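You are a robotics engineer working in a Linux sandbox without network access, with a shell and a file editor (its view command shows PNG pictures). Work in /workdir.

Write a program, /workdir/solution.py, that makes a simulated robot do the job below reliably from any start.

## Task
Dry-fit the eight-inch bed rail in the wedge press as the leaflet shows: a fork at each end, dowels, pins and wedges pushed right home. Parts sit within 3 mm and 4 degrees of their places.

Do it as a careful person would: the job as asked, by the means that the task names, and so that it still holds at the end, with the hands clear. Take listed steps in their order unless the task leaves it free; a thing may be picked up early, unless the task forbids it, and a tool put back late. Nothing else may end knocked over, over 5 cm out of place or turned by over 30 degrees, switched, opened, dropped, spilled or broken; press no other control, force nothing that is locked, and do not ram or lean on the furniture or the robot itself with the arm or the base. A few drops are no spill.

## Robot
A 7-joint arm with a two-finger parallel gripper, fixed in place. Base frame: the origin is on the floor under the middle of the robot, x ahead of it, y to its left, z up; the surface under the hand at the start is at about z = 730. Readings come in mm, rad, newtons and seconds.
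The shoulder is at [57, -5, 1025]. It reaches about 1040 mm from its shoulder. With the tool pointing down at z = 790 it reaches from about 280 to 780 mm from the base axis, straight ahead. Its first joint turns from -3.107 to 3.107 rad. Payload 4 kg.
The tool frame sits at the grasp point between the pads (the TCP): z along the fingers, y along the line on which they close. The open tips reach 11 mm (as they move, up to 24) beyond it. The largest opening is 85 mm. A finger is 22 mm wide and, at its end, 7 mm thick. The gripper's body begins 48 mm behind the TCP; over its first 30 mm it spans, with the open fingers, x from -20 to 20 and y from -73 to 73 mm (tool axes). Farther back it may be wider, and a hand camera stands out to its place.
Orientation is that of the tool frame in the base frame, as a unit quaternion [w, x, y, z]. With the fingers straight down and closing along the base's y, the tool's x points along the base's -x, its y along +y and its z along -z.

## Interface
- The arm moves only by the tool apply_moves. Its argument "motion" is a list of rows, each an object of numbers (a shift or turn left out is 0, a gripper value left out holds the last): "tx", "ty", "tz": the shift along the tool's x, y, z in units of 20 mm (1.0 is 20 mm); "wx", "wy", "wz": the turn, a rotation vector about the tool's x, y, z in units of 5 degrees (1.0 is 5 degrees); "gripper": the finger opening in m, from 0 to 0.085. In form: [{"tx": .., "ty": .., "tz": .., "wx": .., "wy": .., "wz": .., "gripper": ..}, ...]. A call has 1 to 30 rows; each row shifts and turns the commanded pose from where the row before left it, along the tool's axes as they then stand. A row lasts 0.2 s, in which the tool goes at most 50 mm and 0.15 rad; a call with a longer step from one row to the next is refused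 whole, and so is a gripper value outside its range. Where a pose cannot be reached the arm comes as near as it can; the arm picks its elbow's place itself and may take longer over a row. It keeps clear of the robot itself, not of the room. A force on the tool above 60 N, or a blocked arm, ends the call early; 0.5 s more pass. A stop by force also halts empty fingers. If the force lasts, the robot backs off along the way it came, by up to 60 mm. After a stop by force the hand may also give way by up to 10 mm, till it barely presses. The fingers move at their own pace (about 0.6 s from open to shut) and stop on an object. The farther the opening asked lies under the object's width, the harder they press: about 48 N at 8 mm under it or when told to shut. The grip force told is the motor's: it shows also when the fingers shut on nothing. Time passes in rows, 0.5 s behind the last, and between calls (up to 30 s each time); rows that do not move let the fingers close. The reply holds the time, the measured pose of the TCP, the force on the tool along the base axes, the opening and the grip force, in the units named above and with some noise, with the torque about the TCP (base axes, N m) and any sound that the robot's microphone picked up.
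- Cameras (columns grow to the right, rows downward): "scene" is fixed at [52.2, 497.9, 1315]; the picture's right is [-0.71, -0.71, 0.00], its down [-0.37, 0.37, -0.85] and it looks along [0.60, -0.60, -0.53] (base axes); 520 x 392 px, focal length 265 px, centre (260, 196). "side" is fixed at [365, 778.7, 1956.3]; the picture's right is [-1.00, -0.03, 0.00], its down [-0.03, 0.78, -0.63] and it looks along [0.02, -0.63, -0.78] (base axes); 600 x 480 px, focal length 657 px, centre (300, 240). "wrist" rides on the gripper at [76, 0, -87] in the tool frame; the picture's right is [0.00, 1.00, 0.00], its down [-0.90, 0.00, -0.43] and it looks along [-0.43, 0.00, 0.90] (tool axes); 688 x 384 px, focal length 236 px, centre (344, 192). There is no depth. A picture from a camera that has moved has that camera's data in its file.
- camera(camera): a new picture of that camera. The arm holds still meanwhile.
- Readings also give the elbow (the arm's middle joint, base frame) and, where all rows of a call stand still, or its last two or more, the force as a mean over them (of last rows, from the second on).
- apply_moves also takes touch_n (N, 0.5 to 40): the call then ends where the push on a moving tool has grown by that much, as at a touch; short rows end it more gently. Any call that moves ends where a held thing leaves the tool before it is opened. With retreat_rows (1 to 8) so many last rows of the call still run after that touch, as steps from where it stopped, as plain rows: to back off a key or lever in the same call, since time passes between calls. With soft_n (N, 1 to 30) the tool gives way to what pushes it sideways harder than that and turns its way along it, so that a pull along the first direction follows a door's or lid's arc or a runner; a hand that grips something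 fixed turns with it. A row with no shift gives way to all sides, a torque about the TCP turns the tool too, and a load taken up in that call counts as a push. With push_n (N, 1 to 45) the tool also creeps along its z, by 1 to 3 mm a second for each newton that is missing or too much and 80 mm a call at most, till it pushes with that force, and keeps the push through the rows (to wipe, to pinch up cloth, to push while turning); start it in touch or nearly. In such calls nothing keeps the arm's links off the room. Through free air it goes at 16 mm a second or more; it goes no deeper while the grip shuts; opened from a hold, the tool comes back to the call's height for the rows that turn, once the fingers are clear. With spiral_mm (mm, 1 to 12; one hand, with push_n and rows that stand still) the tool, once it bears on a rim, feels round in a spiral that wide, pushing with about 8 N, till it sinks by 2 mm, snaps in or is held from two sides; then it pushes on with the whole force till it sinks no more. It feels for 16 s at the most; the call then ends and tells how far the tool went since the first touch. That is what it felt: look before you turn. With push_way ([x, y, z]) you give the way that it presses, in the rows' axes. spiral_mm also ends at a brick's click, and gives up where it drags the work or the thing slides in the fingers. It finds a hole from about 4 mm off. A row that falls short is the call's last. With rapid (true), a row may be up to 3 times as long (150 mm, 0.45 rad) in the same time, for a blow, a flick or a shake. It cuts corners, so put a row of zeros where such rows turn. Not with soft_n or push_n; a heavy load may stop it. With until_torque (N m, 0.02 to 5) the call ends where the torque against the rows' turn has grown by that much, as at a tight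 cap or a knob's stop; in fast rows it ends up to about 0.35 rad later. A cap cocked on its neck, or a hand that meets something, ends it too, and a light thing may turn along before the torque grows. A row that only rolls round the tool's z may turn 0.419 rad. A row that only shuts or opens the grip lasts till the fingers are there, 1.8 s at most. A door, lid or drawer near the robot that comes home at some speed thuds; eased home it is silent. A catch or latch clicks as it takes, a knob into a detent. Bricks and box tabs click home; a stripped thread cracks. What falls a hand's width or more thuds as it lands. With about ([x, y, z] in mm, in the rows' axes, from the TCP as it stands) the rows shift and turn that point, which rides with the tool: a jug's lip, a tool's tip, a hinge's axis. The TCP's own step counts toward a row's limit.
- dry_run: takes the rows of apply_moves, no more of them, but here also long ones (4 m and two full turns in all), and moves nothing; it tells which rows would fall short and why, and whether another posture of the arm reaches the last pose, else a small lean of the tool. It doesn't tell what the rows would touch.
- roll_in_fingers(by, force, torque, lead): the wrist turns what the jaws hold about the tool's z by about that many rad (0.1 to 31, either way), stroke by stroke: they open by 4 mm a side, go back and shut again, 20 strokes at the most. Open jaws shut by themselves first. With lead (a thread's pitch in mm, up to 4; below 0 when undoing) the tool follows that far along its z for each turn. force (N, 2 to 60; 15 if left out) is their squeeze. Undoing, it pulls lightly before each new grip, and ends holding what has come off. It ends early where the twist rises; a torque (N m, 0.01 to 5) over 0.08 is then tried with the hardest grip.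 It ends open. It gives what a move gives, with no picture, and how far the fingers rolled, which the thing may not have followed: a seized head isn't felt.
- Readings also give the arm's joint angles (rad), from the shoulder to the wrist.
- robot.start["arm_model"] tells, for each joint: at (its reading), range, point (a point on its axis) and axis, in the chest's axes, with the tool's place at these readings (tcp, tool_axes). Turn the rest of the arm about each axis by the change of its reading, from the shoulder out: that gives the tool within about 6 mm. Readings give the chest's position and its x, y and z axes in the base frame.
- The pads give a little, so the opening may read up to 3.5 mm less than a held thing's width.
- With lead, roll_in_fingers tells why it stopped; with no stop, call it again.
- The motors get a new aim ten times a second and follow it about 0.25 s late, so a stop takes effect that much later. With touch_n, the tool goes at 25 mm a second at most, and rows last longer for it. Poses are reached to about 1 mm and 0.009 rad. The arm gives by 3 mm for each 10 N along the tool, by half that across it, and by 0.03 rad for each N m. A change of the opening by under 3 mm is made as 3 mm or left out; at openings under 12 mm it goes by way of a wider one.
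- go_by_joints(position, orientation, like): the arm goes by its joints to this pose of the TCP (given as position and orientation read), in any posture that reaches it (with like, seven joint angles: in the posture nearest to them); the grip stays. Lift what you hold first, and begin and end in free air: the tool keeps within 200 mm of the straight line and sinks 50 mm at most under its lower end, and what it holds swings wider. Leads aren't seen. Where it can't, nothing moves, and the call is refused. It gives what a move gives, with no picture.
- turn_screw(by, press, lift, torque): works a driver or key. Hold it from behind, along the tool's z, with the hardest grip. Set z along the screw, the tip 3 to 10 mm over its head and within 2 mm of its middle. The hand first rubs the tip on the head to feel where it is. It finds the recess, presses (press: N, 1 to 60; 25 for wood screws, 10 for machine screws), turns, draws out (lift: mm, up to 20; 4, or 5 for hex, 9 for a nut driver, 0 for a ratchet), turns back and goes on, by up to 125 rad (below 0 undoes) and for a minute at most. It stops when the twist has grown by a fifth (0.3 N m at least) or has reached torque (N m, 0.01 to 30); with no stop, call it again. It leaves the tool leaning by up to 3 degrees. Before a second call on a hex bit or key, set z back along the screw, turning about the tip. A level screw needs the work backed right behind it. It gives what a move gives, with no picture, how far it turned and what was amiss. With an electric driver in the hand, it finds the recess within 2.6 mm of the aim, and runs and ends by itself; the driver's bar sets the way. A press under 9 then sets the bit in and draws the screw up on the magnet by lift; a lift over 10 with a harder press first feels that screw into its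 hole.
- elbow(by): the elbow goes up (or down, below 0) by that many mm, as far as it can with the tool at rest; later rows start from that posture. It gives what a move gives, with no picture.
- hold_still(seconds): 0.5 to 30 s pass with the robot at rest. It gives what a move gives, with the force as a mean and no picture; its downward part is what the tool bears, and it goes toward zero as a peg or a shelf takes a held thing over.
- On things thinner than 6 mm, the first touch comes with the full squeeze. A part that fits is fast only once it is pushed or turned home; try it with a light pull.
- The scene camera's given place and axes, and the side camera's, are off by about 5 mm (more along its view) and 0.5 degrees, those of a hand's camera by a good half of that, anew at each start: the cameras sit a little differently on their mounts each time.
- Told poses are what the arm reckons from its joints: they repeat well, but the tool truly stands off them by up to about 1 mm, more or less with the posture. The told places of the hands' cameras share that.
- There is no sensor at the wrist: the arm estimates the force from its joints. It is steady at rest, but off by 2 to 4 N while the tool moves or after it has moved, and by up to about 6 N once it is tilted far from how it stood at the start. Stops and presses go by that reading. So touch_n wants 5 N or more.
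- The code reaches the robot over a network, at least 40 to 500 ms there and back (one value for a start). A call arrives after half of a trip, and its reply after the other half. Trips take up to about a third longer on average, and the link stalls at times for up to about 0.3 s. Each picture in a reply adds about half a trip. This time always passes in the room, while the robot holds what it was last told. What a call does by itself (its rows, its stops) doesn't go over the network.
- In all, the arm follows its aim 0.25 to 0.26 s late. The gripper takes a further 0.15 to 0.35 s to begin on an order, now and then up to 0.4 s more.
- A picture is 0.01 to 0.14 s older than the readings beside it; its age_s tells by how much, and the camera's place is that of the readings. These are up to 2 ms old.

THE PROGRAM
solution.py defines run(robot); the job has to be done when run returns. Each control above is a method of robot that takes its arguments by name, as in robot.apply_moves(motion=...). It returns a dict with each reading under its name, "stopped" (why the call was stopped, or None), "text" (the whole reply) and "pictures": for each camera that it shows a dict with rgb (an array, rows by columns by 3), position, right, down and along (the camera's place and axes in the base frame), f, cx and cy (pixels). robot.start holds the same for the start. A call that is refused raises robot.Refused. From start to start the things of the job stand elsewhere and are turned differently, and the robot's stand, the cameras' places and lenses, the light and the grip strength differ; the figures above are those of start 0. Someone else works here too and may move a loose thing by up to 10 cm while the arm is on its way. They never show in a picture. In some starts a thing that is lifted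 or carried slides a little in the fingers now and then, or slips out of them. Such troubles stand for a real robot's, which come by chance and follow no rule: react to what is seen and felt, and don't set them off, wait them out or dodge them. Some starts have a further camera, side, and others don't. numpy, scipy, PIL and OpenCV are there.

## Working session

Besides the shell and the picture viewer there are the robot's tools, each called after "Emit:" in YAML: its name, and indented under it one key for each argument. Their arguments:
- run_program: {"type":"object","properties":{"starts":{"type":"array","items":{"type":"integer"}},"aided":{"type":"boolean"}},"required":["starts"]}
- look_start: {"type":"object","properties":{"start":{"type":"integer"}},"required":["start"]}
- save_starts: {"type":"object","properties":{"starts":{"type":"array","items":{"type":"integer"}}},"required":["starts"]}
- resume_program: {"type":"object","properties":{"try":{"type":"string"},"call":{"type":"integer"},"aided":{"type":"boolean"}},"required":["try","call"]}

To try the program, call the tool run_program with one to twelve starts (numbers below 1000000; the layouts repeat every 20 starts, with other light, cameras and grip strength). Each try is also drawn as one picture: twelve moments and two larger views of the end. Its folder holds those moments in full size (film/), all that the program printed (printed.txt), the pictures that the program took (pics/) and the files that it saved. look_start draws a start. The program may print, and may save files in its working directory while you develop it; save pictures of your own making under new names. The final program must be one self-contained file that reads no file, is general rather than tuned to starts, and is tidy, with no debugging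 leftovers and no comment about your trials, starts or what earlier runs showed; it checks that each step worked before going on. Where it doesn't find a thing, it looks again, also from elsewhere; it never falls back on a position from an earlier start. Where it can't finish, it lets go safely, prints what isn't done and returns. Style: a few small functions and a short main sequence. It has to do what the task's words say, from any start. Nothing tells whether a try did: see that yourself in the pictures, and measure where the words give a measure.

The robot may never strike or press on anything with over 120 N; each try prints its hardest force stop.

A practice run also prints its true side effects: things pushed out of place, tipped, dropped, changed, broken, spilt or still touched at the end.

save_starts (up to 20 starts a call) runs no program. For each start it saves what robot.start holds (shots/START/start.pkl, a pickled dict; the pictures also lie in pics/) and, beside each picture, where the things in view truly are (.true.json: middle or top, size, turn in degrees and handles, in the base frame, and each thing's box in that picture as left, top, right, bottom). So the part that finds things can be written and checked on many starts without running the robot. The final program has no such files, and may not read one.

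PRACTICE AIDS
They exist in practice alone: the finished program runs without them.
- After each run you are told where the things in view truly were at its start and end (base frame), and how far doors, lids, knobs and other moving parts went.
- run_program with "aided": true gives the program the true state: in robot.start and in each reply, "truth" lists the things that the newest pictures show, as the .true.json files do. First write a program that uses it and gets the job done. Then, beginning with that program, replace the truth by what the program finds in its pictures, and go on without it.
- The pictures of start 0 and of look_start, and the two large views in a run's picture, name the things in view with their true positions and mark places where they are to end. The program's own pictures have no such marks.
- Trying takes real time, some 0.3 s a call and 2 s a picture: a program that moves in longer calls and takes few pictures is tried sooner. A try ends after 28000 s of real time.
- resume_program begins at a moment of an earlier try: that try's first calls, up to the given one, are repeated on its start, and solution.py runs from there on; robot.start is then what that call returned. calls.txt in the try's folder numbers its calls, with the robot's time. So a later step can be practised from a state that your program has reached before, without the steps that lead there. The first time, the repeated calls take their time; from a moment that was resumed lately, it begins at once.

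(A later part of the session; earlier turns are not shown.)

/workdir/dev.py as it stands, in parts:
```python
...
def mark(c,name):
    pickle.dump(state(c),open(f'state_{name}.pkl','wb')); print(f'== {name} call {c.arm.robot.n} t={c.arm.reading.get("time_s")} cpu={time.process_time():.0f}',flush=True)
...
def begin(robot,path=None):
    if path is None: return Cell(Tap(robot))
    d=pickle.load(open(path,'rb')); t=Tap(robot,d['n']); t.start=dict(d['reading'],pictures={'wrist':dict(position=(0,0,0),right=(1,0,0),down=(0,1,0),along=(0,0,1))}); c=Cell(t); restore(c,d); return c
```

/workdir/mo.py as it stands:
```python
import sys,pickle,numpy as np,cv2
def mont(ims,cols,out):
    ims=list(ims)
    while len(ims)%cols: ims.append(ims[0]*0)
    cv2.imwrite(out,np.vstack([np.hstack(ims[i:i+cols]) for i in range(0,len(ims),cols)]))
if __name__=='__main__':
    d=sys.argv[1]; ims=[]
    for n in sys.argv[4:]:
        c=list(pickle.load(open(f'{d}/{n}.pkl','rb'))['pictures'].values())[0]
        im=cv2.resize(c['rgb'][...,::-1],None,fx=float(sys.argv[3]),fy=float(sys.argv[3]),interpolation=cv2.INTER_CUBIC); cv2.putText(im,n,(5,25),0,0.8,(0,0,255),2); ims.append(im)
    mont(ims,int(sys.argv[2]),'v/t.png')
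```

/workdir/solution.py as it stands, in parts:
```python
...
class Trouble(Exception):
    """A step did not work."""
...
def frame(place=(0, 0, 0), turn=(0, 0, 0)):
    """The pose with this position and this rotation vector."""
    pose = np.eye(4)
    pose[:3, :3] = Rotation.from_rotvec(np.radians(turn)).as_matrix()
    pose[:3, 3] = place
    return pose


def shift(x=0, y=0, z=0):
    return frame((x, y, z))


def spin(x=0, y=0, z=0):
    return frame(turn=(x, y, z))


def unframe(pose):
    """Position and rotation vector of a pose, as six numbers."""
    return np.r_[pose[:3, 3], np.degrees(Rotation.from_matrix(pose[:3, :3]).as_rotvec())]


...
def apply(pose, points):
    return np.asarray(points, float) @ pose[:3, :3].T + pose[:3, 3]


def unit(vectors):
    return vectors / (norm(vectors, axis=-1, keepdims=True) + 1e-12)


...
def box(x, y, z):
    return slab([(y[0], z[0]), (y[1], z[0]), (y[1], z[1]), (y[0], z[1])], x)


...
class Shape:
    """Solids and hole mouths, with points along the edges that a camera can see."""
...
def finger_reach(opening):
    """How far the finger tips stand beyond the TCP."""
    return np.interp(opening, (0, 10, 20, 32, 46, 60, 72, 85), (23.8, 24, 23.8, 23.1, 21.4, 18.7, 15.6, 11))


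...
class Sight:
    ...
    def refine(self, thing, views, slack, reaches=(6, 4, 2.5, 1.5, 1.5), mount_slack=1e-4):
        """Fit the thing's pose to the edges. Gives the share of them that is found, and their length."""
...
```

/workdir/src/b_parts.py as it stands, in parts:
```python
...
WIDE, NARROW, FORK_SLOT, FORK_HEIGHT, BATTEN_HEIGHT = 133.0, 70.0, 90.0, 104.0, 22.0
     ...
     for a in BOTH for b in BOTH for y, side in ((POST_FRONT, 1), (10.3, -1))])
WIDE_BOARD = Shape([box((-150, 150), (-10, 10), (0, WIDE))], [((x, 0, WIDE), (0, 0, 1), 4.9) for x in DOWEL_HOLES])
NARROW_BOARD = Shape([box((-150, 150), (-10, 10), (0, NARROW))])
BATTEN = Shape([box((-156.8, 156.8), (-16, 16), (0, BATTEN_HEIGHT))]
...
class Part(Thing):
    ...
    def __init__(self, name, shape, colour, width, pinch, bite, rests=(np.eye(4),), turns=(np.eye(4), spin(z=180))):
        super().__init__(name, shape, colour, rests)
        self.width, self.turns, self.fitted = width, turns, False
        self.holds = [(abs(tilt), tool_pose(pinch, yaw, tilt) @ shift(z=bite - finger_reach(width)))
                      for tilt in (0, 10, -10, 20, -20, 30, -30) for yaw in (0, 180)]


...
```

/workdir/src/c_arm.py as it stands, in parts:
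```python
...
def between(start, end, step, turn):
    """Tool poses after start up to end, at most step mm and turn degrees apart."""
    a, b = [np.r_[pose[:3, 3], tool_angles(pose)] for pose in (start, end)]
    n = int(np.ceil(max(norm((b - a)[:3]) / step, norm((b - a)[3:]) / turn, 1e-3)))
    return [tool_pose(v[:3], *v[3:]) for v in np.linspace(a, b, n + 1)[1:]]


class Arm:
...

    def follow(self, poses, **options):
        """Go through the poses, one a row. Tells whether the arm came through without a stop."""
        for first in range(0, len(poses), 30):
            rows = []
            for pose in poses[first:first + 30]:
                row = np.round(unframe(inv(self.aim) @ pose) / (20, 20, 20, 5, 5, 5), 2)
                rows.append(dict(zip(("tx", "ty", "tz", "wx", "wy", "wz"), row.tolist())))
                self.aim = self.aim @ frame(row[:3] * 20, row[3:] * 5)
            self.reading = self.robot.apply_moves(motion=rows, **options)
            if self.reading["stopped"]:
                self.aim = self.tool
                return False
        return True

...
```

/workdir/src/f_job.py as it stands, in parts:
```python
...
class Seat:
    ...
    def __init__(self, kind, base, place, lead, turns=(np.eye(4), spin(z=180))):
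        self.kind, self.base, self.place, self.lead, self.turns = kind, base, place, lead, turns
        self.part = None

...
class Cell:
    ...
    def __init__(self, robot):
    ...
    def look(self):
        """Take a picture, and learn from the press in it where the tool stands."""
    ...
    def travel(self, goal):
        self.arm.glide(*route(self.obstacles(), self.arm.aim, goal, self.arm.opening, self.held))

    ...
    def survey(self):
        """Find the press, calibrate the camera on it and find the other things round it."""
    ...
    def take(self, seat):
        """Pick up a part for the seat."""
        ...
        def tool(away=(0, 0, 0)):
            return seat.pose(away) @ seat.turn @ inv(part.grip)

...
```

```bash
cd /workdir; cat src/e_plan.py src/f_job.py dev.py t1.py sh.py
```

```text
# ---------------------------------------------------------------- planning

def clearance(obstacles, tool, opening, held=None):
    """The least gap between the obstacles and the hand, the forearm and the held thing."""
    joints = forearm(tool)
    if joints is None:
        return -FAR
    bodies = [Thing("hand", gripper_shape(round(opening)), pose=tool), Thing("wrist", WRIST_SHAPE, pose=tool)]
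    if held is not None:
        bodies.append(Thing(held.name, held.shape, pose=held.pose_at(tool)))
    link = np.linspace(*joints, 12)
    gaps = [body.gap(thing) for thing in obstacles for body in bodies]
    return min(gaps + [thing.shape.distance(apply(inv(thing.pose), link)).min() - 50
                       for thing in obstacles if thing.shape in (PRESS, LEAFLET)])


def polar(tool):
    return np.r_[bearing(tool[:3, 3]), norm((tool[:3, 3] - SHOULDER)[:2]), tool[2, 3], tool_angles(tool)]


def from_polar(angle, radius, z, yaw, tilt=0, lean=0):
    return tool_pose(apply(frame((*SHOULDER[:2], z), (0, 0, angle)), (radius, 0, 0)), yaw, tilt, lean)


def raised(tool, z, upright):
    """The reachable pose at this height that is nearest to being straight over the tool."""
    angle, radius, _, yaw, tilt, lean = polar(tool)
    for r in np.linspace(radius, 430, int(abs(radius - 430) / 15) + 2):
        pose = from_polar(angle, r, z, yaw, *(() if upright else (tilt, lean)))
        if forearm(pose) is not None and forearm(shift(z=8) @ pose) is not None:
            break
    return pose


def arc(start, end):
    """Poses on a way round the robot, without the start."""
    a, b = polar(start), polar(end)
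    return [from_polar(*v) for v in np.linspace(a, b, int(abs(b[0] - a[0]) / 15) + 2)[1:]]


def ways(start, goal):
    """Ways from start to goal, as three legs: up, across and down. The lowest come first."""
    yield [], arc(start, goal), []
    for z in np.arange(max(start[2, 3], goal[2, 3]), BENCH_Z + 500, 35):
        for upright in (False, True):
            a, b = raised(start, z, upright), raised(goal, z, upright)
            yield [a], arc(a, b), [goal]


def route(obstacles, start, goal, opening, held=None):
    """Poses that lead the hand clear of the obstacles."""
    def gap(pose):
        return clearance(obstacles, pose, opening, held)

    def clear(poses, need):
        steps = [p for a, b in zip(poses, poses[1:]) for p in between(a, b, 14, 4)]
        return all(gap(pose) > need for k in (3, 1, 2, 0) for pose in steps[k::4])

    at_start, at_goal = gap(start), gap(goal)
    for margin in (22, 14, 7):
        for up, across, down in ways(start, goal):
            first = (up or [start])[0]
            if (clear([first] + across, margin) and clear([start] + up, min(margin, at_start) - 1)
                    and clear(across[-1:] + down, min(margin, at_goal) - 1)):
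                return up + up + across + across[-1:] * len(down) + down
    raise Trouble("there is no clear way for the arm")


def rank_holds(part, seat, obstacles):
    """Ways to hold the part that suit both where it lies and its seat, the best first."""
    def cost(poses, opening):
        gap = min(clearance(obstacles, pose, opening) for pose in poses) if all(map(forearm, poses)) else -FAR
        return 3 * (8 - min(gap, 8)) + abs(wrap(tool_angles(poses[0])[0] - bearing(poses[0][:3, 3]))) / 100 \
            if gap > 1 else np.inf

    ranked = []
    for penalty, hold in part.holds:
        if ranked and penalty * 0.5 > min(ranked)[0]:
            break
        picks = [cost([tool, tool @ shift(z=-45), tool @ shift(z=-90), shift(z=45) @ tool], part.width + 14)
                 for tool in (part.pose @ turn @ hold for turn in part.turns)]
        places = [cost([pose @ turn @ hold for pose in seat.path()], part.width + 8) for turn in seat.turns]
        total = penalty * 0.5 + min(picks) + min(places)
        if total < np.inf:
            ranked.append((total, len(ranked), hold, part.turns[np.argmin(picks)], seat.turns[np.argmin(places)]))
    return sorted(ranked)

# ---------------------------------------------------------------- the job

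class Seat:
    """Where a part belongs on its base, and the shifts from there that lead to it: entry first, mouth last."""

    def __init__(self, kind, base, place, lead, turns=(np.eye(4), spin(z=180))):
        self.kind, self.base, self.place, self.lead, self.turns = kind, base, place, lead, turns
        self.part = None

    def pose(self, away=(0, 0, 0)):
        return self.base.pose @ frame(away) @ self.place

    def path(self):
        return [self.pose(away) for away in self.lead] + [self.pose()]


def make_seats(press, wide):
    """The seats in the order of the leaflet."""
    fork_z = BASE_TOP + WIDE + NARROW - FORK_SLOT
    batten_z = fork_z + FORK_HEIGHT
    rolls = [spin(x=angle) for angle in (0, 15, -15)]
    return (
        [Seat("wide board", press, shift(z=BASE_TOP), [(0, 66, 62), (0, 0, 62), (0, 0, 44)])]
        + [Seat("dowel", wide, shift(x, 0, WIDE - 22), [(-np.sign(x) * 12, 0, 68), (0, 0, 52), (0, 0, 28)])
           for x in DOWEL_HOLES]
        + [Seat("narrow board", wide, shift(z=WIDE), [(0, 66, 42), (0, 0, 42), (0, 0, 28)])]
        + [Seat("fork", press, shift(a * FORK_X, 0, fork_z), [(-a * 30, 0, 115), (0, 0, 110), (0, 0, 96)]) for a in BOTH]
        + [Seat("batten", press, shift(z=batten_z), [(0, 0, 85), (0, 0, 66)])]
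        + [Seat("pin", press, frame((a * POST_X, POST_FRONT, PIN_Z), (0, 0, 90)), [(0, 100, 0), (0, 80, 0)], rolls)
           for a in BOTH]
        + [Seat("wedge", press, frame((a * POST_OUTER, 0, batten_z + BATTEN_HEIGHT), (0, 0, 90 - a * 90)),
                [(a * 92, 0, 22), (a * 74, 0, 2.5)], [np.eye(4)]) for a in BOTH])


class Cell:
    """The robot with what it knows of the bench."""

    def __init__(self, robot):
        self.arm, self.parts = Arm(robot), make_parts()
        self.press, self.leaflet = Thing("press", PRESS, PINE), Thing("leaflet", LEAFLET)
        self.block, self.cradle = Thing("dowel block", DOWEL_BLOCK, BEECH), Thing("pin cradle", PIN_CRADLE, BEECH)
        self.room = [Thing("robot", ROBOT_COLUMN, pose=np.eye(4))]
        self.loose = [part for parts in self.parts.values() for part in parts]
        self.sight = Sight([self.press, self.leaflet, self.block, self.cradle] + self.loose,
                           inv(self.arm.tool) @ camera_pose(robot.start["pictures"]["wrist"]))
        self.seats = make_seats(self.press, self.parts["wide board"][0])
        self.held, self.sharpness = None, None

    def obstacles(self, *but):
        return [t for t in self.room + self.sight.things if t.pose is not None and t.grip is None and t not in but]

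    def look(self):
        """Take a picture, and learn from the press in it where the tool stands."""
        picture = self.arm.robot.camera(camera="wrist")["pictures"]["wrist"]
        told = camera_pose(picture) @ inv(self.sight.told_mount)
        view = View(picture, told, self.arm.opening)
        if self.sharpness is not None:
            known = self.press.pose
            self.sight.refine(self.press, [view], np.repeat([0.4, 0.03], 3), (3, 2, 1.5))
            self.arm.offset, self.press.pose = known @ inv(self.press.pose), known
            view.tool = view.hand.pose = self.arm.offset @ told
            print('      reg', unframe(inv(told) @ view.tool), 'miss', unframe(inv(self.arm.aim) @ view.tool))
        self.arm.aim = view.tool
        return view

    def travel(self, goal):
        self.arm.glide(*route(self.obstacles(), self.arm.aim, goal, self.arm.opening, self.held))

    def views_from(self, poses):
        views = []
        for pose in poses:
            self.arm.glide(*arc(self.arm.aim, pose))
            views.append(self.look())
        return views

    def survey(self):
        """Find the press, calibrate the camera on it and find the other things round it."""
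        sight, press = self.sight, self.press
        views = self.views_from([from_polar(angle, 380, BENCH_Z + 400, angle - 90, 15) for angle in (-80, -40, 0, 40)])
        sight.balance(views)
        sight.search(press, views, shift(350, -150, BENCH_Z), (450, 600))
        if press.pose[:2, 1] @ (press.centre - SHOULDER)[:2] > 0:
            press.pose = press.pose @ spin(z=180)
        stands = [polar(press.pose @ tool_pose(place, yaw, tilt)) for place, yaw, tilt in (
            ((330, 40, 380), 0, 20), ((130, 0, 370), 0, 0), ((-130, 0, 370), 0, 0), ((0, 60, 370), -90, 0),
            ((130, 0, 370), 180, 0), ((-130, 0, 370), 180, 20), ((-380, 60, 350), 180, 10))]
        views += self.views_from([from_polar(angle, np.clip(r, 330, 560), *rest) for angle, r, *rest in stands])
        share, _ = sight.refine(press, views, np.array([10, 10, 1, 0.2, 0.2, 5]), (10, 8, 6, 5, 4, 3, 2.5, 1.5, 1.5),
                                np.repeat([3, 0.4], 3))
        if share < 0.5:
            raise Trouble("the press is not found")
        self.sharpness = share
        self.room.append(Thing("bench", BENCH_AND_WALL, pose=press.pose))
        sight.best_of(self.leaflet, views, [press.pose @ shift(x, -80) for x in range(-520, -300, 12)])
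        for thing in [self.block, self.cradle] + [part for part in self.loose if part.name != "dowel"]:
            sight.search(thing, views, press.pose @ shift(-50), (600, 300))
            self.block.hides_others = self.cradle.hides_others = False
        for dowel, place in zip(self.parts["dowel"], DOWEL_SEATS):
            dowel.pose = self.block.pose @ frame(place)

    def sees(self, part, views):
        """Refit a part that should lie where it was seen last. Tells whether it does."""
        before = part.pose
        share, length = self.sight.refine(part, views, resting_slack(before, 0.2))
        print("   sees", part.name, round(share, 2), round(length), unframe(inv(before) @ part.pose))
        if share > 0.55 * self.sharpness and length > 20:
            return True
        part.pose = before
        return False

    def find(self, part):
        raise Trouble(f"the {part.name} is not found")

    def take(self, seat):
        """Pick up a part for the seat."""
        arm = self.arm
        part = next(part for part in self.parts[seat.kind] if not part.fitted)
        for _ in range(4):
            ranked = rank_holds(part, seat, self.obstacles(part))
            if not ranked:
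                raise Trouble(f"the {part.name} can't be gripped")
            _, _, hold, turn, seat.turn = ranked[0]
            part.pose = planned = part.pose @ turn
            print("  hold", ranked[0][0], tool_angles(part.pose @ hold))
            arm.set_fingers(part.width + 14)
            self.travel(part.pose @ hold @ shift(z=-90))
            views = [self.look()]
            if self.sees(part, views):
                arm.glide(part.pose @ hold @ shift(z=-45))
                views.append(self.look())
                if self.sees(part, views[1:]) and arm.move(part.pose @ hold @ shift(z=-25), part.pose @ hold, touch_n=10):
                    break
            self.find(part)
        arm.set_fingers(0)
        print("  shut", arm.opening, arm.reading["gripper_force"], arm.force)
        if not -4.5 < arm.opening - part.width < 1.5:
            raise Trouble("no grip")
        grip = unframe(hold @ inv(arm.tool) @ part.pose)
        part.grip, self.held, seat.part = inv(hold) @ frame(grip[:3] * (1, 0, 1), grip[3:] * (0, 1, 0)), part, part
        self.check_grip(self.look())
        arm.glide(shift(z=20) @ arm.aim, step=10)
        arm.glide(shift(z=25) @ arm.aim)
        self.check_grip(self.look())

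    def check_grip(self, view):
        part, before = self.held, self.held.grip
        free, _ = self.sight.refine(part, [view], np.array([2, 0.5, 3, 0.01, 2, 0.1]))
        moved, part.grip = unframe(frame(-part.shape.middle) @ inv(before) @ part.grip @ frame(part.shape.middle)), before
        share, length = self.sight.refine(part, [view], np.array([0.01, 0.4, 0.01, 0.01, 0.01, 0.1]), (2.5, 1.5, 1.5))
        print("   grip", round(share, 2), round(length), unframe(inv(before) @ part.grip)[[1, 5]], 'free', round(free, 2), moved, self.arm.opening, self.arm.force)

    def fit(self, seat):
        """Bring the held part to its seat and push it home."""
        arm, part = self.arm, self.held

        def tool(away=(0, 0, 0)):
            return seat.pose(away) @ seat.turn @ inv(part.grip)

        self.travel(tool(seat.lead[0]))
        for away in seat.lead[1:] + seat.lead[-1:]:
            self.check_grip(self.look())
            arm.move(tool(away), touch_n=8)
        way = -unit(np.array(seat.lead[-1], float))
        arm.move(tool(way * 3), touch_n=10)
        print("  in", unframe(inv(seat.pose() @ seat.turn) @ arm.tool @ part.grip), arm.force, str(arm.reading["stopped"])[:30])
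        self.check_grip(self.look())
        if abs(apply(inv(seat.base.pose), (arm.tool @ part.grip)[:3, 3]) @ way - seat.place[:3, 3] @ way) > 1.5:
            along = (arm.tool[:3, :3].T @ seat.base.pose[:3, :3] @ way).tolist()
            arm.reading = arm.robot.apply_moves(motion=[{}] * 3, push_n=20, spiral_mm=4, push_way=along)
            print("  spiral", [l for l in arm.reading["text"].split("\n") if "first touch" in l], arm.reading["stopped"])
            print("  in", unframe(inv(seat.pose() @ seat.turn) @ arm.tool @ part.grip), arm.force)
            arm.move(arm.aim @ shift(*np.multiply(along, -8)))
            self.check_grip(self.look())
        arm.set_fingers(part.width + 8)
        part.pose, part.grip, part.fitted, self.held = seat.pose() @ seat.turn, None, True, None
        arm.aim = arm.tool
        arm.glide(arm.aim @ shift(z=-45))
        share, length = self.sight.refine(part, [self.look()], np.array([2, 1, 1, 0.1, 0.3, 0.3]))
        print("  seated", round(share, 2), round(length), unframe(inv(seat.pose() @ seat.turn) @ part.pose))

import pickle,json,time,os,copy,traceback
np.set_printoptions(precision=2,suppress=True,linewidth=200)
class Tap:
    def __init__(s,robot,n=0): s.r=robot; s.n=n; s.start=robot.start; s.Refused=robot.Refused; s.log=[]
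    def __getattr__(s,k):
        f=getattr(s.r,k)
        def g(**a):
            r=f(**a); s.n+=1; s.last=r; return r
        return g
def state(c):
    return dict(mount=c.sight.mount,told=c.sight.told_mount,cast=c.sight.cast,sharp=c.sharpness,aim=c.arm.aim,offset=c.arm.offset,reading={k:v for k,v in c.arm.reading.items() if k!='pictures'},
        things=[{k:v for k,v in t.__dict__.items() if k in('pose','grip','fitted','hides_others','hold','rests')} for t in c.sight.things],
        seats=[(None if s.part is None else c.loose.index(s.part),getattr(s,'turn',None)) for s in c.seats],n=c.arm.robot.n)
def restore(c,d):
    c.sight.mount,c.sight.told_mount,c.sight.cast,c.sharpness,c.arm.aim,c.arm.offset,c.arm.reading=[d[k] for k in('mount','told','cast','sharp','aim','offset','reading')]
    for t,x in zip(c.sight.things,d['things']): t.__dict__.update(x)
    for s,(i,turn) in zip(c.seats,d['seats']): s.part=None if i is None else c.loose[i]; s.turn=turn
    c.held=next((t for t in c.loose if t.grip is not None),None)
    c.room.append(Thing("bench",BENCH_AND_WALL,pose=c.press.pose))
def mark(c,name):
    pickle.dump(state(c),open(f'state_{name}.pkl','wb')); print(f'== {name} call {c.arm.robot.n} t={c.arm.reading.get("time_s")} cpu={time.process_time():.0f}',flush=True)
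_look=Cell.look
def look(c):
    v=_look(c); n=c.arm.robot.n
    pickle.dump((c.arm.robot.last['pictures']['wrist'],v.tool,state(c)),open(f'look_{n:04d}.pkl','wb')); return v
Cell.look=look
def begin(robot,path=None):
    if path is None: return Cell(Tap(robot))
    d=pickle.load(open(path,'rb')); t=Tap(robot,d['n']); t.start=dict(d['reading'],pictures={'wrist':dict(position=(0,0,0),right=(1,0,0),down=(0,1,0),along=(0,0,1))}); c=Cell(t); restore(c,d); return c
def run(robot):
    c=begin(robot,'/workdir/runs/011_start0/state_2.pkl'); a=c.arm; s=c.seats[1]; a.offset=np.eye(4); a.aim=a.tool
    def told():
        return camera_pose(a.robot.camera(camera='wrist')['pictures']['wrist'])@inv(c.sight.told_mount)
    B=s.base.pose@tool_pose((0,0,133+80),0 if (a.aim[:3,0]@s.base.pose[:3,0])>0 else 180,0)@shift(z=-23.8)
    a.glide(B); rng=np.random.default_rng(0)
    for k in range(12):
        R=unit(rng.normal(size=3))*2.5; a.follow([B@spin(*R)]+([B@spin(*unit(rng.normal(size=3))*2.5)] if k>5 else [])+[B]); print('kick',unframe(inv(a.aim)@told()))
    for k in range(12):
        a.follow([B@shift(0.2*k,0,0)]); print('x',unframe(inv(B)@a.aim)[:3],unframe(inv(B)@told()))
    for k in range(12):
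        a.follow([B@shift(0.2*k,0.2*k,5*(k%2))]); print('xy',unframe(inv(B)@a.aim)[:3],unframe(inv(B)@told()))
# usage: sh.py run scale cols crop(x0,y0,x1,y1) n...
import glob,pickle,sys
for f in sorted(glob.glob('/workdir/src/*.py')): exec(open(f).read())
exec(open('/workdir/dev.py').read())
from mo import mont
class R: Refused=Exception; start=dict(position=(0,0,0),orientation=(1,0,0,0),pictures={'wrist':dict(position=(0,0,0),right=(1,0,0),down=(0,1,0),along=(0,0,1))})
def get(run,n):
    p,tool,d=pickle.load(open(glob.glob(f'/workdir/runs/{run}/look_{int(n):04d}.pkl')[0],'rb')); c=Cell(Tap(R)); restore(c,d); return c,View(p,tool,c.arm.opening),p
def draw(c,v,p,sc,crop,dots=True):
    im=cv2.resize(p['rgb'][...,::-1],None,fx=sc,fy=sc,interpolation=cv2.INTER_CUBIC); si=c.sight
    for t in si.things:
        if t.pose is None or not dots: continue
        for q in v.pixels(apply(si.in_camera(t,v),t.shape.points[si.visible_edges(t,v)])): cv2.circle(im,tuple((((q+.5)*sc-.5)*16).astype(int)),9,(0,255,0) if t.grip is None else (255,0,255),-1,cv2.LINE_AA,4)
    return im[int(crop[1]*sc):int(crop[3]*sc),int(crop[0]*sc):int(crop[2]*sc)].copy()
if __name__=='__main__':
    ims=[]
    for n in sys.argv[5:]:
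        im=draw(*get(sys.argv[1],n.rstrip('r')),float(sys.argv[2]),eval(sys.argv[4]),n[-1]!='r'); cv2.putText(im,n,(5,25),0,0.8,(0,0,255),2); ims.append(im)
    mont(ims,int(sys.argv[3]),'/workdir/v/t.png')
```

View /workdir/start0/pics/000_scene.png

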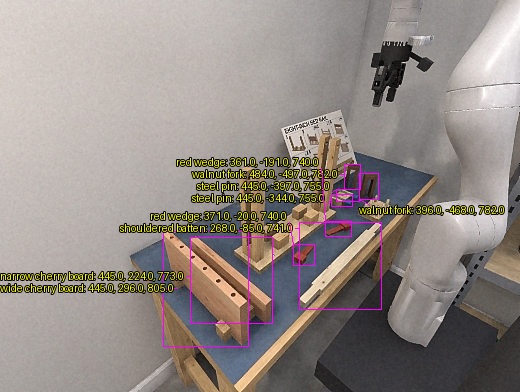

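```bash
cd /workdir; ls runs; ls runs/011_start0 | head -50; cat runs/011_start0/printed.txt | head -80; cat runs/011_start0/calls.txt | head -90 | cut -c1-160
```

```text
002_start1
003_start0
004_start0
005_start0
006_start0
007_start0
008_start0
008_start1
008_start2
008_start3
008_start4
008_start5
008_start6
008_start7
008_start8
008_start9
009_start10
009_start11
009_start12
009_start13
009_start14
009_start15
009_start16
009_start17
009_start18
009_start19
010_start0
011_start0
012_start0
013_start0
014_start0
calls.txt
film
film.png
look_0026.pkl
look_0028.pkl
look_0031.pkl
look_0034.pkl
look_0037.pkl
look_0039.pkl
look_0041.pkl
look_0044.pkl
look_0047.pkl
look_0050.pkl
look_0052.pkl
look_0055.pkl
look_0058.pkl
look_0061.pkl
look_0063.pkl
look_0065.pkl
look_0068.pkl
look_0071.pkl
look_0074.pkl
pics
printed.txt
solution.py
state_0.pkl
state_0h.pkl
state_1.pkl
state_1h.pkl
state_2.pkl
== 0 call 22 t=41.1 cpu=1
  hold 1.16832834733899 [-0.04 -0.07  0.46]
      reg [-0.35 -0.21 -0.05  0.   -0.   -0.01] miss [ 1.21  0.6   4.09 -0.31  0.02  0.04]
   sees wide board 0.95 863 [-0.31  0.06 -0.07  0.    0.    0.  ]
      reg [-0.41 -0.12 -0.03  0.   -0.   -0.01] miss [ 0.32  0.09  0.22  0.04 -0.37  0.1 ]
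   sees wide board 0.94 851 [-0.    0.05 -0.11  0.    0.    0.03]
  shut 19.8 47.4 [-1.   2.2  0.3]
      reg [-0.51 -0.53  0.02  0.   -0.   -0.01] miss [ 0.16  0.19 -0.1   0.03  0.36  0.15]
   grip 0.46 883 [0.59 0.06] free 0.86 [-0.77  0.51 -0.79 -0.    0.67  0.03] 19.8 [-1.   2.2  0.3]
      reg [-0.43 -0.29 -0.08  0.    0.   -0.01] miss [ 0.53 -0.32 -0.15 -0.02 -0.04  0.01]
   grip 0.55 835 [-0.  0.] free 0.87 [-0.67 -0.12 -0.75  0.    0.63 -0.01] 19.8 [-0.7  1.3 -5.5]
== 0h call 34 t=61.2 cpu=1
      reg [-0.07  0.04 -0.04  0.    0.   -0.01] miss [ 0.12 -1.1  -0.11 -0.02 -0.02 -0.4 ]
   grip 0.47 835 [-0.07 -0.06] free 0.79 [-0.66 -0.15 -0.74  0.    0.63 -0.03] 19.8 [-1.1  2.3 -4.1]
      reg [ 0.02  0.3  -0.06 -0.    0.   -0.  ] miss [ 0.02  0.06 -0.31 -0.01 -0.04  0.22]
   grip 0.49 835 [0.09 0.  ] free 0.85 [-1.02 -0.09 -0.93  0.    0.79  0.03] 19.8 [ 0.5  1.7 -4.6]
      reg [ 0.11  0.35 -0.06 -0.    0.   -0.  ] miss [ 0.07  0.05  0.21 -0.02 -0.04  0.2 ]
   grip 0.48 835 [-0.01  0.  ] free 0.86 [-0.9  -0.17 -0.88  0.    0.78  0.01] 19.8 [-0.7  1.1 -4.6]
  in [ 1.23  0.49  0.77 -0.01 -0.28  0.2 ] [ 0.4  1.2 -1.8] stopped in row 2: the force on
      reg [-0.22  0.13 -0.07 -0.   -0.   -0.  ] miss [-0.3   0.11 -0.1  -0.03 -0.23 -0.01]
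   grip 0.41 835 [-0.23 -0.01] free 0.78 [-1.26 -0.52 -1.    0.    1.07 -0.04] 19.8 [ 0.4  1.2 -1.8]
      reg [-0.14  0.41 -0.06 -0.   -0.   -0.01] miss [ 0.16  0.29 -0.11  0.02 -0.25 -0.02]
  seated 0.91 848 [-0.11  0.04 -0.34  0.    0.34  0.04]
== 1 call 47 t=84.1 cpu=2
  hold 21.35482645998642 [-60.05 -10.1   -0.12]
      reg [-0.39  0.52  0.32 -0.   -0.01  0.01] miss [-0.2   1.01  0.91  0.06 -0.04  0.16]
   sees dowel 0.65 61 [-0.2   0.19 -0.    0.    0.   -0.26]
      reg [-0.48  0.66  0.47 -0.   -0.    0.01] miss [ 0.45 -0.12 -0.35 -0.01 -0.06 -0.07]
   sees dowel 0.63 80 [ 0.73  0.12 -0.01  0.   -0.    6.97]
  shut 9.1 47.5 [ 0.2  1.1 -0.2]
      reg [-0.53  0.43  0.61 -0.   -0.01  0.01] miss [-0.21 -0.3   0.55  0.05 -0.13  0.04]
   grip 0.31 59 [0.18 0.  ] free 0.55 [ 0.12  0.9  -0.75 -0.    0.2   0.  ] 9.1 [ 0.2  1.1 -0.2]
      reg [-0.34  0.52  0.64 -0.01 -0.    0.01] miss [ 0.13  0.03 -0.39  0.02 -0.03 -0.  ]
   grip 0.57 98 [-0.13 -0.  ] free 0.65 [-0.18 -0.22  0.41  0.    0.4  -0.  ] 9.1 [ 0.   1.  -0.5]
== 1h call 58 t=102.5 cpu=3
      reg [-0.1   0.24 -0.09 -0.   -0.   -0.01] miss [-1.05  1.76  1.64  0.38  0.17 -0.17]
   grip 0.69 96 [-0.07  0.  ] free 0.74 [ 0.02 -0.09 -0.02  0.    0.34  0.  ] 9.1 [0.3 0.9 0.1]
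      reg [-0.2   0.49 -0.11 -0.01 -0.   -0.  ] miss [-0.17 -0.44  0.29 -0.1  -0.22 -0.07]
   grip 0.59 95 [-0.1  0. ] free 0.6 [-0.02 -0.12  0.14  0.    0.53  0.  ] 9.1 [ 0.3  0.6 -1. ]
      reg [-0.34  0.5  -0.16 -0.01 -0.01 -0.01] miss [ 0.24  0.41 -0.28 -0.1   0.51 -0.06]
   grip 0.33 96 [-0.16 -0.  ] free 0.53 [ 0.66  0.12 -1.77  0.   -1.28 -0.  ] 9.1 [ 1.4  0.9 -1.3]
  in [ 0.11 -0.71 12.47 -0.07  0.05  0.08] [ 0.5  0.1 -4.6] stopped in row 2: the force on
      reg [-0.28  0.41 -0.17 -0.01 -0.01 -0.  ] miss [ 0.17 -0.   -0.18  0.02 -0.26  0.03]
   grip 0.26 73 [-0.39 -0.  ] free 0.44 [-0.32  0.09 -1.37 -0.   -0.22 -0.  ] 9.1 [ 0.5  0.1 -4.6]
  spiral ['the tool went since the first touch: [-3.1, -0.4, -2.0]'] None
  in [ 0.65  1.05  5.47 -0.6  -0.11  0.61] [1.4 1.9 8.1]
      reg [-0.12  0.47 -0.18 -0.01 -0.   -0.01] miss [ 1.83  3.12 12.18  0.11 -0.27 -0.54]
   grip 0.48 84 [0.24 0.  ] free 0.33 [ 0.26  0.71  0.05 -0.   -0.08  0.  ] 9.1 [ 3.7  2.4 -4.4]
      reg [-0.2   0.42 -0.08 -0.01 -0.   -0.  ] miss [ 0.31  1.   -0.59 -0.32  0.05  0.62]
  seated 0.6 66 [ 0.74 -0.05  0.17  0.    0.01 -0.  ]
== 2 call 74 t=140.9 cpu=4
1 2.5 s apply_moves
2 2.8 s camera
3 5.5 s apply_moves
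4 5.8 s camera
5 8.7 s apply_moves
6 8.9 s camera
7 11.8 s apply_moves
8 12.1 s camera
9 20.5 s apply_moves
10 20.8 s camera
11 23.5 s apply_moves
12 23.7 s camera
13 26.7 s apply_moves
14 26.9 s camera
15 30.7 s apply_moves
16 30.9 s camera
17 34.7 s apply_moves
18 35.0 s camera
19 37.9 s apply_moves
20 38.1 s camera
21 41.1 s apply_moves
22 41.4 s camera
23 43.1 s apply_moves
24 50.0 s apply_moves
25 52.4 s apply_moves
26 52.7 s camera
27 54.0 s apply_moves
28 54.3 s camera
29 57.0 s apply_moves
30 58.6 s apply_moves
31 58.9 s camera
32 60.3 s apply_moves
33 61.2 s apply_moves
34 61.5 s camera
35 68.7 s apply_moves
36 70.9 s apply_moves
37 71.2 s camera
38 74.7 s apply_moves
39 75.0 s camera
40 76.7 s apply_moves
41 76.9 s camera
42 78.1 s apply_moves
43 81.1 s apply_moves
44 81.4 s camera
45 82.9 s apply_moves
46 84.1 s apply_moves
47 84.4 s camera
48 87.3 s apply_moves
49 93.8 s apply_moves
50 94.1 s camera
51 95.5 s apply_moves
52 95.8 s camera
53 98.5 s apply_moves
54 99.9 s apply_moves
55 100.2 s camera
56 101.5 s apply_moves
57 102.5 s apply_moves
58 102.8 s camera
59 109.9 s apply_moves
60 111.1 s apply_moves
61 111.4 s camera
62 113.1 s apply_moves
63 113.3 s camera
64 115.2 s apply_moves
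65 115.5 s camera
66 116.7 s apply_moves
67 118.5 s apply_moves
68 118.8 s camera
69 136.6 s apply_moves
70 137.5 s apply_moves
71 137.8 s camera
72 139.8 s apply_moves
73 140.9 s apply_moves
74 141.2 s camera
```

```bash
cd /workdir; python - <<'E'
import re
p='src/b_parts.py'; s=open(p).read()
s=s.replace("WIDE_BOARD = Shape([box((-150, 150), (-10, 10), (0, WIDE))], [((x, 0, WIDE), (0, 0, 1), 4.9)","WIDE_BOARD = Shape([box((-150, 150), (-9.8, 9.8), (0, WIDE))], [((x, 0, WIDE), (0, 0, 1), 4.95)")
s=s.replace("NARROW_BOARD = Shape([box((-150, 150), (-10, 10), (0, NARROW))])","NARROW_BOARD = Shape([box((-150, 150), (-9.8, 9.8), (0, NARROW))])")
open(p,'w').write(s)
p='src/c_arm.py'; s=open(p).read()
a=s.index("    def follow(self"); 
s=s[:a]+'''    def register(self, offset):
        """Take this as the way from the told poses to the true ones."""
        self.aim, self.offset = offset @ inv(self.offset) @ self.aim, offset

    def follow(self, poses, **options):
        """Go through the poses, one a row. Tells whether the arm came through without a stop."""
        for first in range(0, len(poses), 30):
            rows, passed = [], [self.aim]
            for pose in poses[first:first + 30]:
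                row = np.round(unframe(inv(self.aim) @ pose) / (20, 20, 20, 5, 5, 5), 2)
                rows.append(dict(zip(("tx", "ty", "tz", "wx", "wy", "wz"), row.tolist())))
                passed += [self.aim @ frame(row[:3] * 20 * k, row[3:] * 5 * k) for k in np.linspace(0, 1, 41)[1:]]
                self.aim = passed[-1]
            self.reading = self.robot.apply_moves(motion=rows, **options)
            if self.reading["stopped"]:
                place = self.tool[:3, 3]
                self.aim = min(passed, key=lambda pose: norm(pose[:3, 3] - place))
                return False
        return True

    def move(self, *goals, step=30, turn=6.5, **options):
        """Go to the goals on straight lines."""
        legs = zip((self.aim,) + goals, goals)
        return self.follow([pose for a, b in legs for pose in between(a, b, step, turn)], **options)

    def settle(self):
        """In free air the tool stands at its aim, but for the arm's scatter."""
        miss = unframe(inv(self.aim) @ self.tool)
        print("        miss", miss) #D
        self.aim = self.aim @ frame(*[v * (0.35 if norm(v) < usual else 1) for v, usual in ((miss[:3], 1.2), (miss[3:], 0.6))])

    def glide(self, *goals, **options):
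        """Go through free air."""
        if not self.move(*goals, **options):
            raise Trouble(f"the arm was stopped on its way: {self.reading['stopped']}")
        self.settle()

    def set_fingers(self, opening):
        self.reading = self.robot.apply_moves(motion=[{"gripper": float(np.clip(opening, 0, 85)) / 1000}])
'''
open(p,'w').write(s)
E
cat > /tmp/new_tail.py <<'E'
    def check_grip(self, view):
        part, before = self.held, self.held.grip
        free, _ = self.sight.refine(part, [view], np.array([2, 0.5, 3, 0.01, 2, 0.1]))
        moved, part.grip = unframe(frame(-part.shape.middle) @ inv(before) @ part.grip @ frame(part.shape.middle)), before
        share, length = self.sight.refine(part, [view], np.array([0.01, 0.4, 0.01, 0.01, 0.01, 0.1]), (2.5, 1.5, 1.5))
        print("   grip", self.arm.robot.n, round(share, 2), round(length), unframe(inv(before) @ part.grip)[[1, 5]], 'free', round(free, 2), moved, self.arm.opening, self.arm.force)

    def tool_at(self, seat, away=(0, 0, 0)):
        """The tool pose that has the held part this far from its seat."""
        return seat.pose(away) @ seat.turn @ inv(self.held.grip)

    def off_seat(self, seat, tool):
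        """How the held part stands off its seat, along and about the base's axes."""
        return unframe(inv(seat.base.pose @ frame(seat.place[:3, 3])) @ tool @ self.held.grip
                       @ inv(seat.turn) @ inv(seat.place) @ frame(seat.place[:3, 3]))

    def bring(self, seat):
        """Carry the held part to the mouth of its seat."""
        arm = self.arm
        self.travel(self.tool_at(seat, seat.lead[0]))
        for away in seat.lead[1:]:
            self.check_grip(self.look())
            if not arm.move(self.tool_at(seat, away), touch_n=8):
                raise Trouble(f"the {seat.kind} met something on its way")
            arm.settle()
        view = self.look()
        self.check_grip(view)
        print("  mouth", self.off_seat(seat, view.tool) - np.r_[seat.lead[-1], 0, 0, 0])

    def enter(self, seat):
        """Feel the held part into the mouth of its seat and on as far as it goes with ease."""
        arm, mouth = self.arm, np.array(seat.lead[-1], float)
        across = np.eye(3)[np.abs(seat.way) < 0.5][::-1]
        for peck in PECKS:
            aside = peck @ across
            arm.move(self.tool_at(seat, mouth + aside), touch_n=10)
            arm.move(self.tool_at(seat, mouth * (seat.way == 0) + aside + 3 * seat.way), touch_n=10)
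            off = self.off_seat(seat, arm.tool)
            print("  in", peck, off, arm.force, str(arm.reading["stopped"])[:30])
            if -off[:3] @ seat.way < seat.depth - 4:
                return
            arm.glide(self.tool_at(seat, mouth + aside))
        raise Trouble(f"the {seat.kind} doesn't go in")

    def let_go(self, seat):
        arm, part = self.arm, self.held
        arm.set_fingers(part.width + 8)
        part.pose, part.grip, part.fitted, self.held = arm.tool @ part.grip, None, True, None
        arm.glide(arm.aim @ shift(z=-30))

    def press_home(self, seat):
        """Push with the shut fingers."""
        arm, part = self.arm, seat.part
        home = seat.pose() @ seat.turn
        way = seat.base.pose[:3, :3] @ seat.way
        left = (home - part.pose)[:3, 3] @ way
        poke = arm.aim.copy()
        poke[:3, 3] = apply(home, part.back)
        if seat.way[2]:
            poke = poke @ shift(z=-finger_reach(0))
        else:
            poke = frame(-11.3 * way) @ poke @ shift(z=7 - finger_reach(0))
        before = frame(-(left + 8) * way) @ poke
        arm.glide(frame((0, 0, max(0, arm.aim[2, 3] - before[2, 3]))) @ before)
        arm.set_fingers(0)
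        arm.glide(before)
        for force in seat.forces:
            arm.move(frame(32 * way) @ poke, touch_n=force, step=5)
            print("  press", force, unframe(inv(poke) @ arm.tool), "left", (poke - arm.tool)[:3, 3] @ way, arm.force, str(arm.reading["stopped"])[:60])
        arm.move(frame(-8 * way) @ poke)
        arm.glide(shift(z=30) @ arm.aim)
        part.pose = home

    def check_seat(self, seat):
        part = seat.part
        share, length = self.sight.refine(part, [self.look()], np.array([2, 1, 1, 0.1, 0.3, 0.3]))
        print("  seated", self.arm.robot.n, round(share, 2), round(length), unframe(inv(seat.pose() @ seat.turn) @ part.pose))
E
python - <<'E'
p='/workdir/src/f_job.py'; s=open(p).read()
s=s[:s.index("    def check_grip(self")]+open('/tmp/new_tail.py').read()
s=s.replace('''            self.arm.offset, self.press.pose = known @ inv(self.press.pose), known
            view.tool = view.hand.pose = self.arm.offset @ told
            print('      reg', unframe(inv(told) @ view.tool), 'miss', unframe(inv(self.arm.aim) @ view.tool))
        self.arm.aim = view.tool
''','''            self.arm.register(known @ inv(self.press.pose))
            self.press.pose = known
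            view.tool = view.hand.pose = self.arm.offset @ told
            print('        reg', unframe(inv(told) @ view.tool)) #D
''')
s=s.replace('''    def __init__(self, kind, base, place, lead, turns=(np.eye(4), spin(z=180))):
        self.kind, self.base, self.place, self.lead, self.turns = kind, base, place, lead, turns
''','''    def __init__(self, kind, base, place, lead, turns=(np.eye(4), spin(z=180))):
        self.kind, self.base, self.place, self.lead, self.turns = kind, base, place, lead, turns
        self.way, self.depth = -np.round(unit(np.array(lead[-1], float))), np.abs(lead[-1]).max() - 6
        self.forces = (15, 12, 12)
''')
s=s.replace("(a * 74, 0, 2.5)","(a * 72, 0, 2)")
s=s.replace("class Seat:","PECKS = [np.array(peck) for peck in ((0, 0), (0.8, 0), (-0.8, 0), (0, 1), (0, -1), (1.6, 0), (-1.6, 0))]\n\n\nclass Seat:")
s=s.replace('''        grip = unframe(hold @ inv(arm.tool) @ part.pose)''','''        view = self.look()
        grip = unframe(hold @ inv(view.tool) @ part.pose)''').replace('''part, part
        self.check_grip(self.look())''','''part, part
        self.check_grip(view)''')
open(p,'w').write(s)
p='/workdir/src/b_parts.py'; s=open(p).read()
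s=s.replace('''        self.width, self.turns, self.fitted = width, turns, False
''','''        self.width, self.turns, self.fitted = width, turns, False
        self.back = {"wedge": (24.5, 0, 11), "pin": (22, 0, 0)}.get(name, (0, 0, shape.corners[:, 2].max()))
''')
open(p,'w').write(s)
E
cat > t1.py <<'E'
def run(robot):
    c=begin(robot); c.survey(); mark(c,0)
    for i,s in enumerate(c.seats[:7]):
        c.take(s); c.bring(s); mark(c,f'{i}m'); c.enter(s); c.let_go(s)
        if s.kind=='dowel': c.press_home(s)
        c.check_seat(s); mark(c,i+1)
E
cat > mk.sh <<'E'
cd /workdir; cat src/*.py dev.py ${1:-t1.py} > solution.py; python -c "import solution"
E
sh mk.sh
```

```text
(no output)
```

Emit:
run_program:
  starts: [0]

```text
start 0: the program ran to its end; ended at 410 s after 237 calls; force stops 0; side effects: none; picture: runs/015_start0/film.png
truly, at the start (base frame, mm): wide cherry board middle [445.0, 296.0, 805.0], turned 0.0 degrees; narrow cherry board middle [445.0, 224.0, 773.0], turned 0.0 degrees; shouldered batten middle [268.0, -85.0, 741.0], turned -90.0 degrees; walnut fork middle [396.0, -468.0, 782.0], turned 128.0 degrees; steel pin middle [445.0, -344.0, 755.0], turned -90.0 degrees; red wedge middle [371.0, -20.0, 740.0], turned 98.0 degrees; walnut fork middle [484.0, -497.0, 782.0], turned -67.0 degrees; steel pin middle [445.0, -397.0, 755.0], turned -90.0 degrees; red wedge middle [361.0, -191.0, 740.0], turned -109.0 degrees; fluted dowel middle [298.0, -346.0, 756.0], turned -90.0 degrees; fluted dowel middle [298.0, -390.0, 756.0], turned -90.0 degrees; fluted dowel middle [298.0, -434.0, 756.0], turned -90.0 degrees; fluted dowel middle [342.0, -346.0, 756.0], turned -90.0 degrees; fluted dowel middle [342.0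, -390.0, 756.0], turned -90.0 degrees; fluted dowel middle [342.0, -434.0, 756.0], turned -90.0 degrees
truly, at the end (base frame, mm): wide cherry board middle [467.0, -66.0, 815.0], turned -90.0 degrees; narrow cherry board middle [445.0, 224.0, 773.0], turned 0.0 degrees; shouldered batten middle [268.0, -85.0, 741.0], turned -90.0 degrees; walnut fork middle [396.0, -468.0, 782.0], turned 128.0 degrees; steel pin middle [445.0, -344.0, 755.0], turned -90.0 degrees; red wedge middle [371.0, -20.0, 740.0], turned 98.0 degrees; walnut fork middle [484.0, -497.0, 782.0], turned -67.0 degrees; steel pin middle [445.0, -397.0, 755.0], turned -90.0 degrees; red wedge middle [361.0, -191.0, 740.0], turned -109.0 degrees; fluted dowel middle [467.0, 54.0, 888.0], turned -123.0 degrees; fluted dowel middle [467.0, 6.0, 888.0], turned -145.0 degrees; fluted dowel middle [467.0, -42.0, 887.0], turned -123.0 degrees; fluted dowel middle [467.0, -186.0, 888.0], turned 78.0 degrees; fluted dowel middle [467.0, -138.0, 888.0], turned 54.0 degrees; fluted dowel middle [467.0, -90.0, 888.0], turned -124.0 degrees; rail leaflet middle [641.0, -476.0, 863.0], turned -91.0 degrees
[-0.04  0.06 -0.2  -0.   -0.   -0.  ]
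  seated 205 0.69 59 [-1.64  0.15  0.09 -0.   -0.01 -0.  ]
== 6 call 205 t=361.2 cpu=39
  hold 6.2234038653901 [-60.09  -0.09  -0.03]
        miss [ 0.53 -0.88  1.22  0.09 -0.09 -0.06]
        reg [-0.09  0.1  -0.15  0.    0.    0.  ]
   sees dowel 0.67 51 [-0.78 -0.5  -0.    0.    0.   -0.54]
        miss [ 0.62  0.28 -0.2  -0.04 -0.   -0.13]
        reg [0.   0.24 0.12 0.   0.   0.  ]
   sees dowel 0.66 69 [-0.07 -0.2  -0.    0.    0.    3.63]
  shut 9.5 47.9 [ 1.3  0.6 -0.5]
        reg [-0.1   0.25 -0.06 -0.    0.    0.  ]
   grip 214 0.59 106 [0.01 0.  ] free 0.53 [-0.06 -0.21 -0.1  -0.    0.21  0.  ] 9.5 [ 1.3  0.6 -0.5]
        miss [ 0.16  0.38 -0.63 -0.03 -0.   -0.12]
        miss [-0.08 -0.07 -0.11 -0.02 -0.   -0.08]
        reg [0.03 0.24 0.12 0.   0.   0.  ]
   grip 217 0.48 126 [ 0.08 -0.  ] free 0.54 [-0.54  0.09 -0.37 -0.    0.53 -0.  ] 9.5 [ 0.2  1.6 -0.6]
        miss [ 0.23  0.02 -0.33 -0.06 -0.17 -0.03]
        reg [ 0.12  0.27 -0.05 -0.    0.   -0.  ]
   grip 220 0.37 126 [ 0.32 -0.  ] free 0.47 [-0.05  0.34 -0.31 -0.   -0.01 -0.  ] 9.5 [-0.3  0.7 -2.3]
        miss [-0.14  0.32  0.11 -0.09 -0.16 -0.02]
        reg [ 0.17  0.13 -0.05 -0.    0.   -0.  ]
   grip 222 0.55 104 [ 0.08 -0.  ] free 0.49 [-0.49 -0.24 -0.13  0.    0.67 -0.  ] 9.5 [ 0.4  1.6 -1.9]
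        miss [ 0.46  0.1  -0.73 -0.11 -0.15 -0.01]
        reg [ 0.08  0.19 -0.16 -0.    0.    0.  ]
   grip 224 0.37 101 [-0.01 -0.  ] free 0.38 [-0.26 -0.81 -1.18  0.   -0.21  0.  ] 9.5 [-0.7  0.9 -0.9]
  mouth [-0.11 -0.24  0.79 -0.03  0.39  0.01]
== 6m call 224 t=393.2 cpu=40
  in [0 0] [ 0.14  1.2  11.57  0.24 -0.17  0.01] [ 0.4  2.3 -4.7] stopped in row 2: the force on
        miss [-0.08  0.33 -1.34  0.25  0.18 -0.17]
        miss [-0.1  -0.5  -0.5   0.17  0.11 -0.11]
        miss [ 0.36 -0.24 -0.13  0.16  0.12  0.04]
  press 15 [-0.07 -0.69 -7.41  0.17 -0.05 -0.11] left 7.406626586061344 [-0.2  1.4  1.9] stopped in row 6: the force on the tool changed by as much a
  press 12 [ 0.03 -0.69 -7.41  0.17  0.11 -0.11] left 7.406762248563375 [-1.1  1.   2.4] stopped in row 3: the force on the tool changed by as much a
  press 12 [ 0.22 -0.49 -7.51  0.17  0.11 -0.11] left 7.506197491111358 [0.8 1.2 0.1] stopped in row 3: the force on the tool changed by as much a
        miss [ 0.04  0.1   0.32  0.15  0.13 -0.09]
        reg [-0.05  0.22 -0.07 -0.    0.   -0.  ]
  seated 237 0.59 59 [-2.7  -0.17  0.26  0.   -0.02 -0.  ]
== 7 call 237 t=409.3 cpu=41
```

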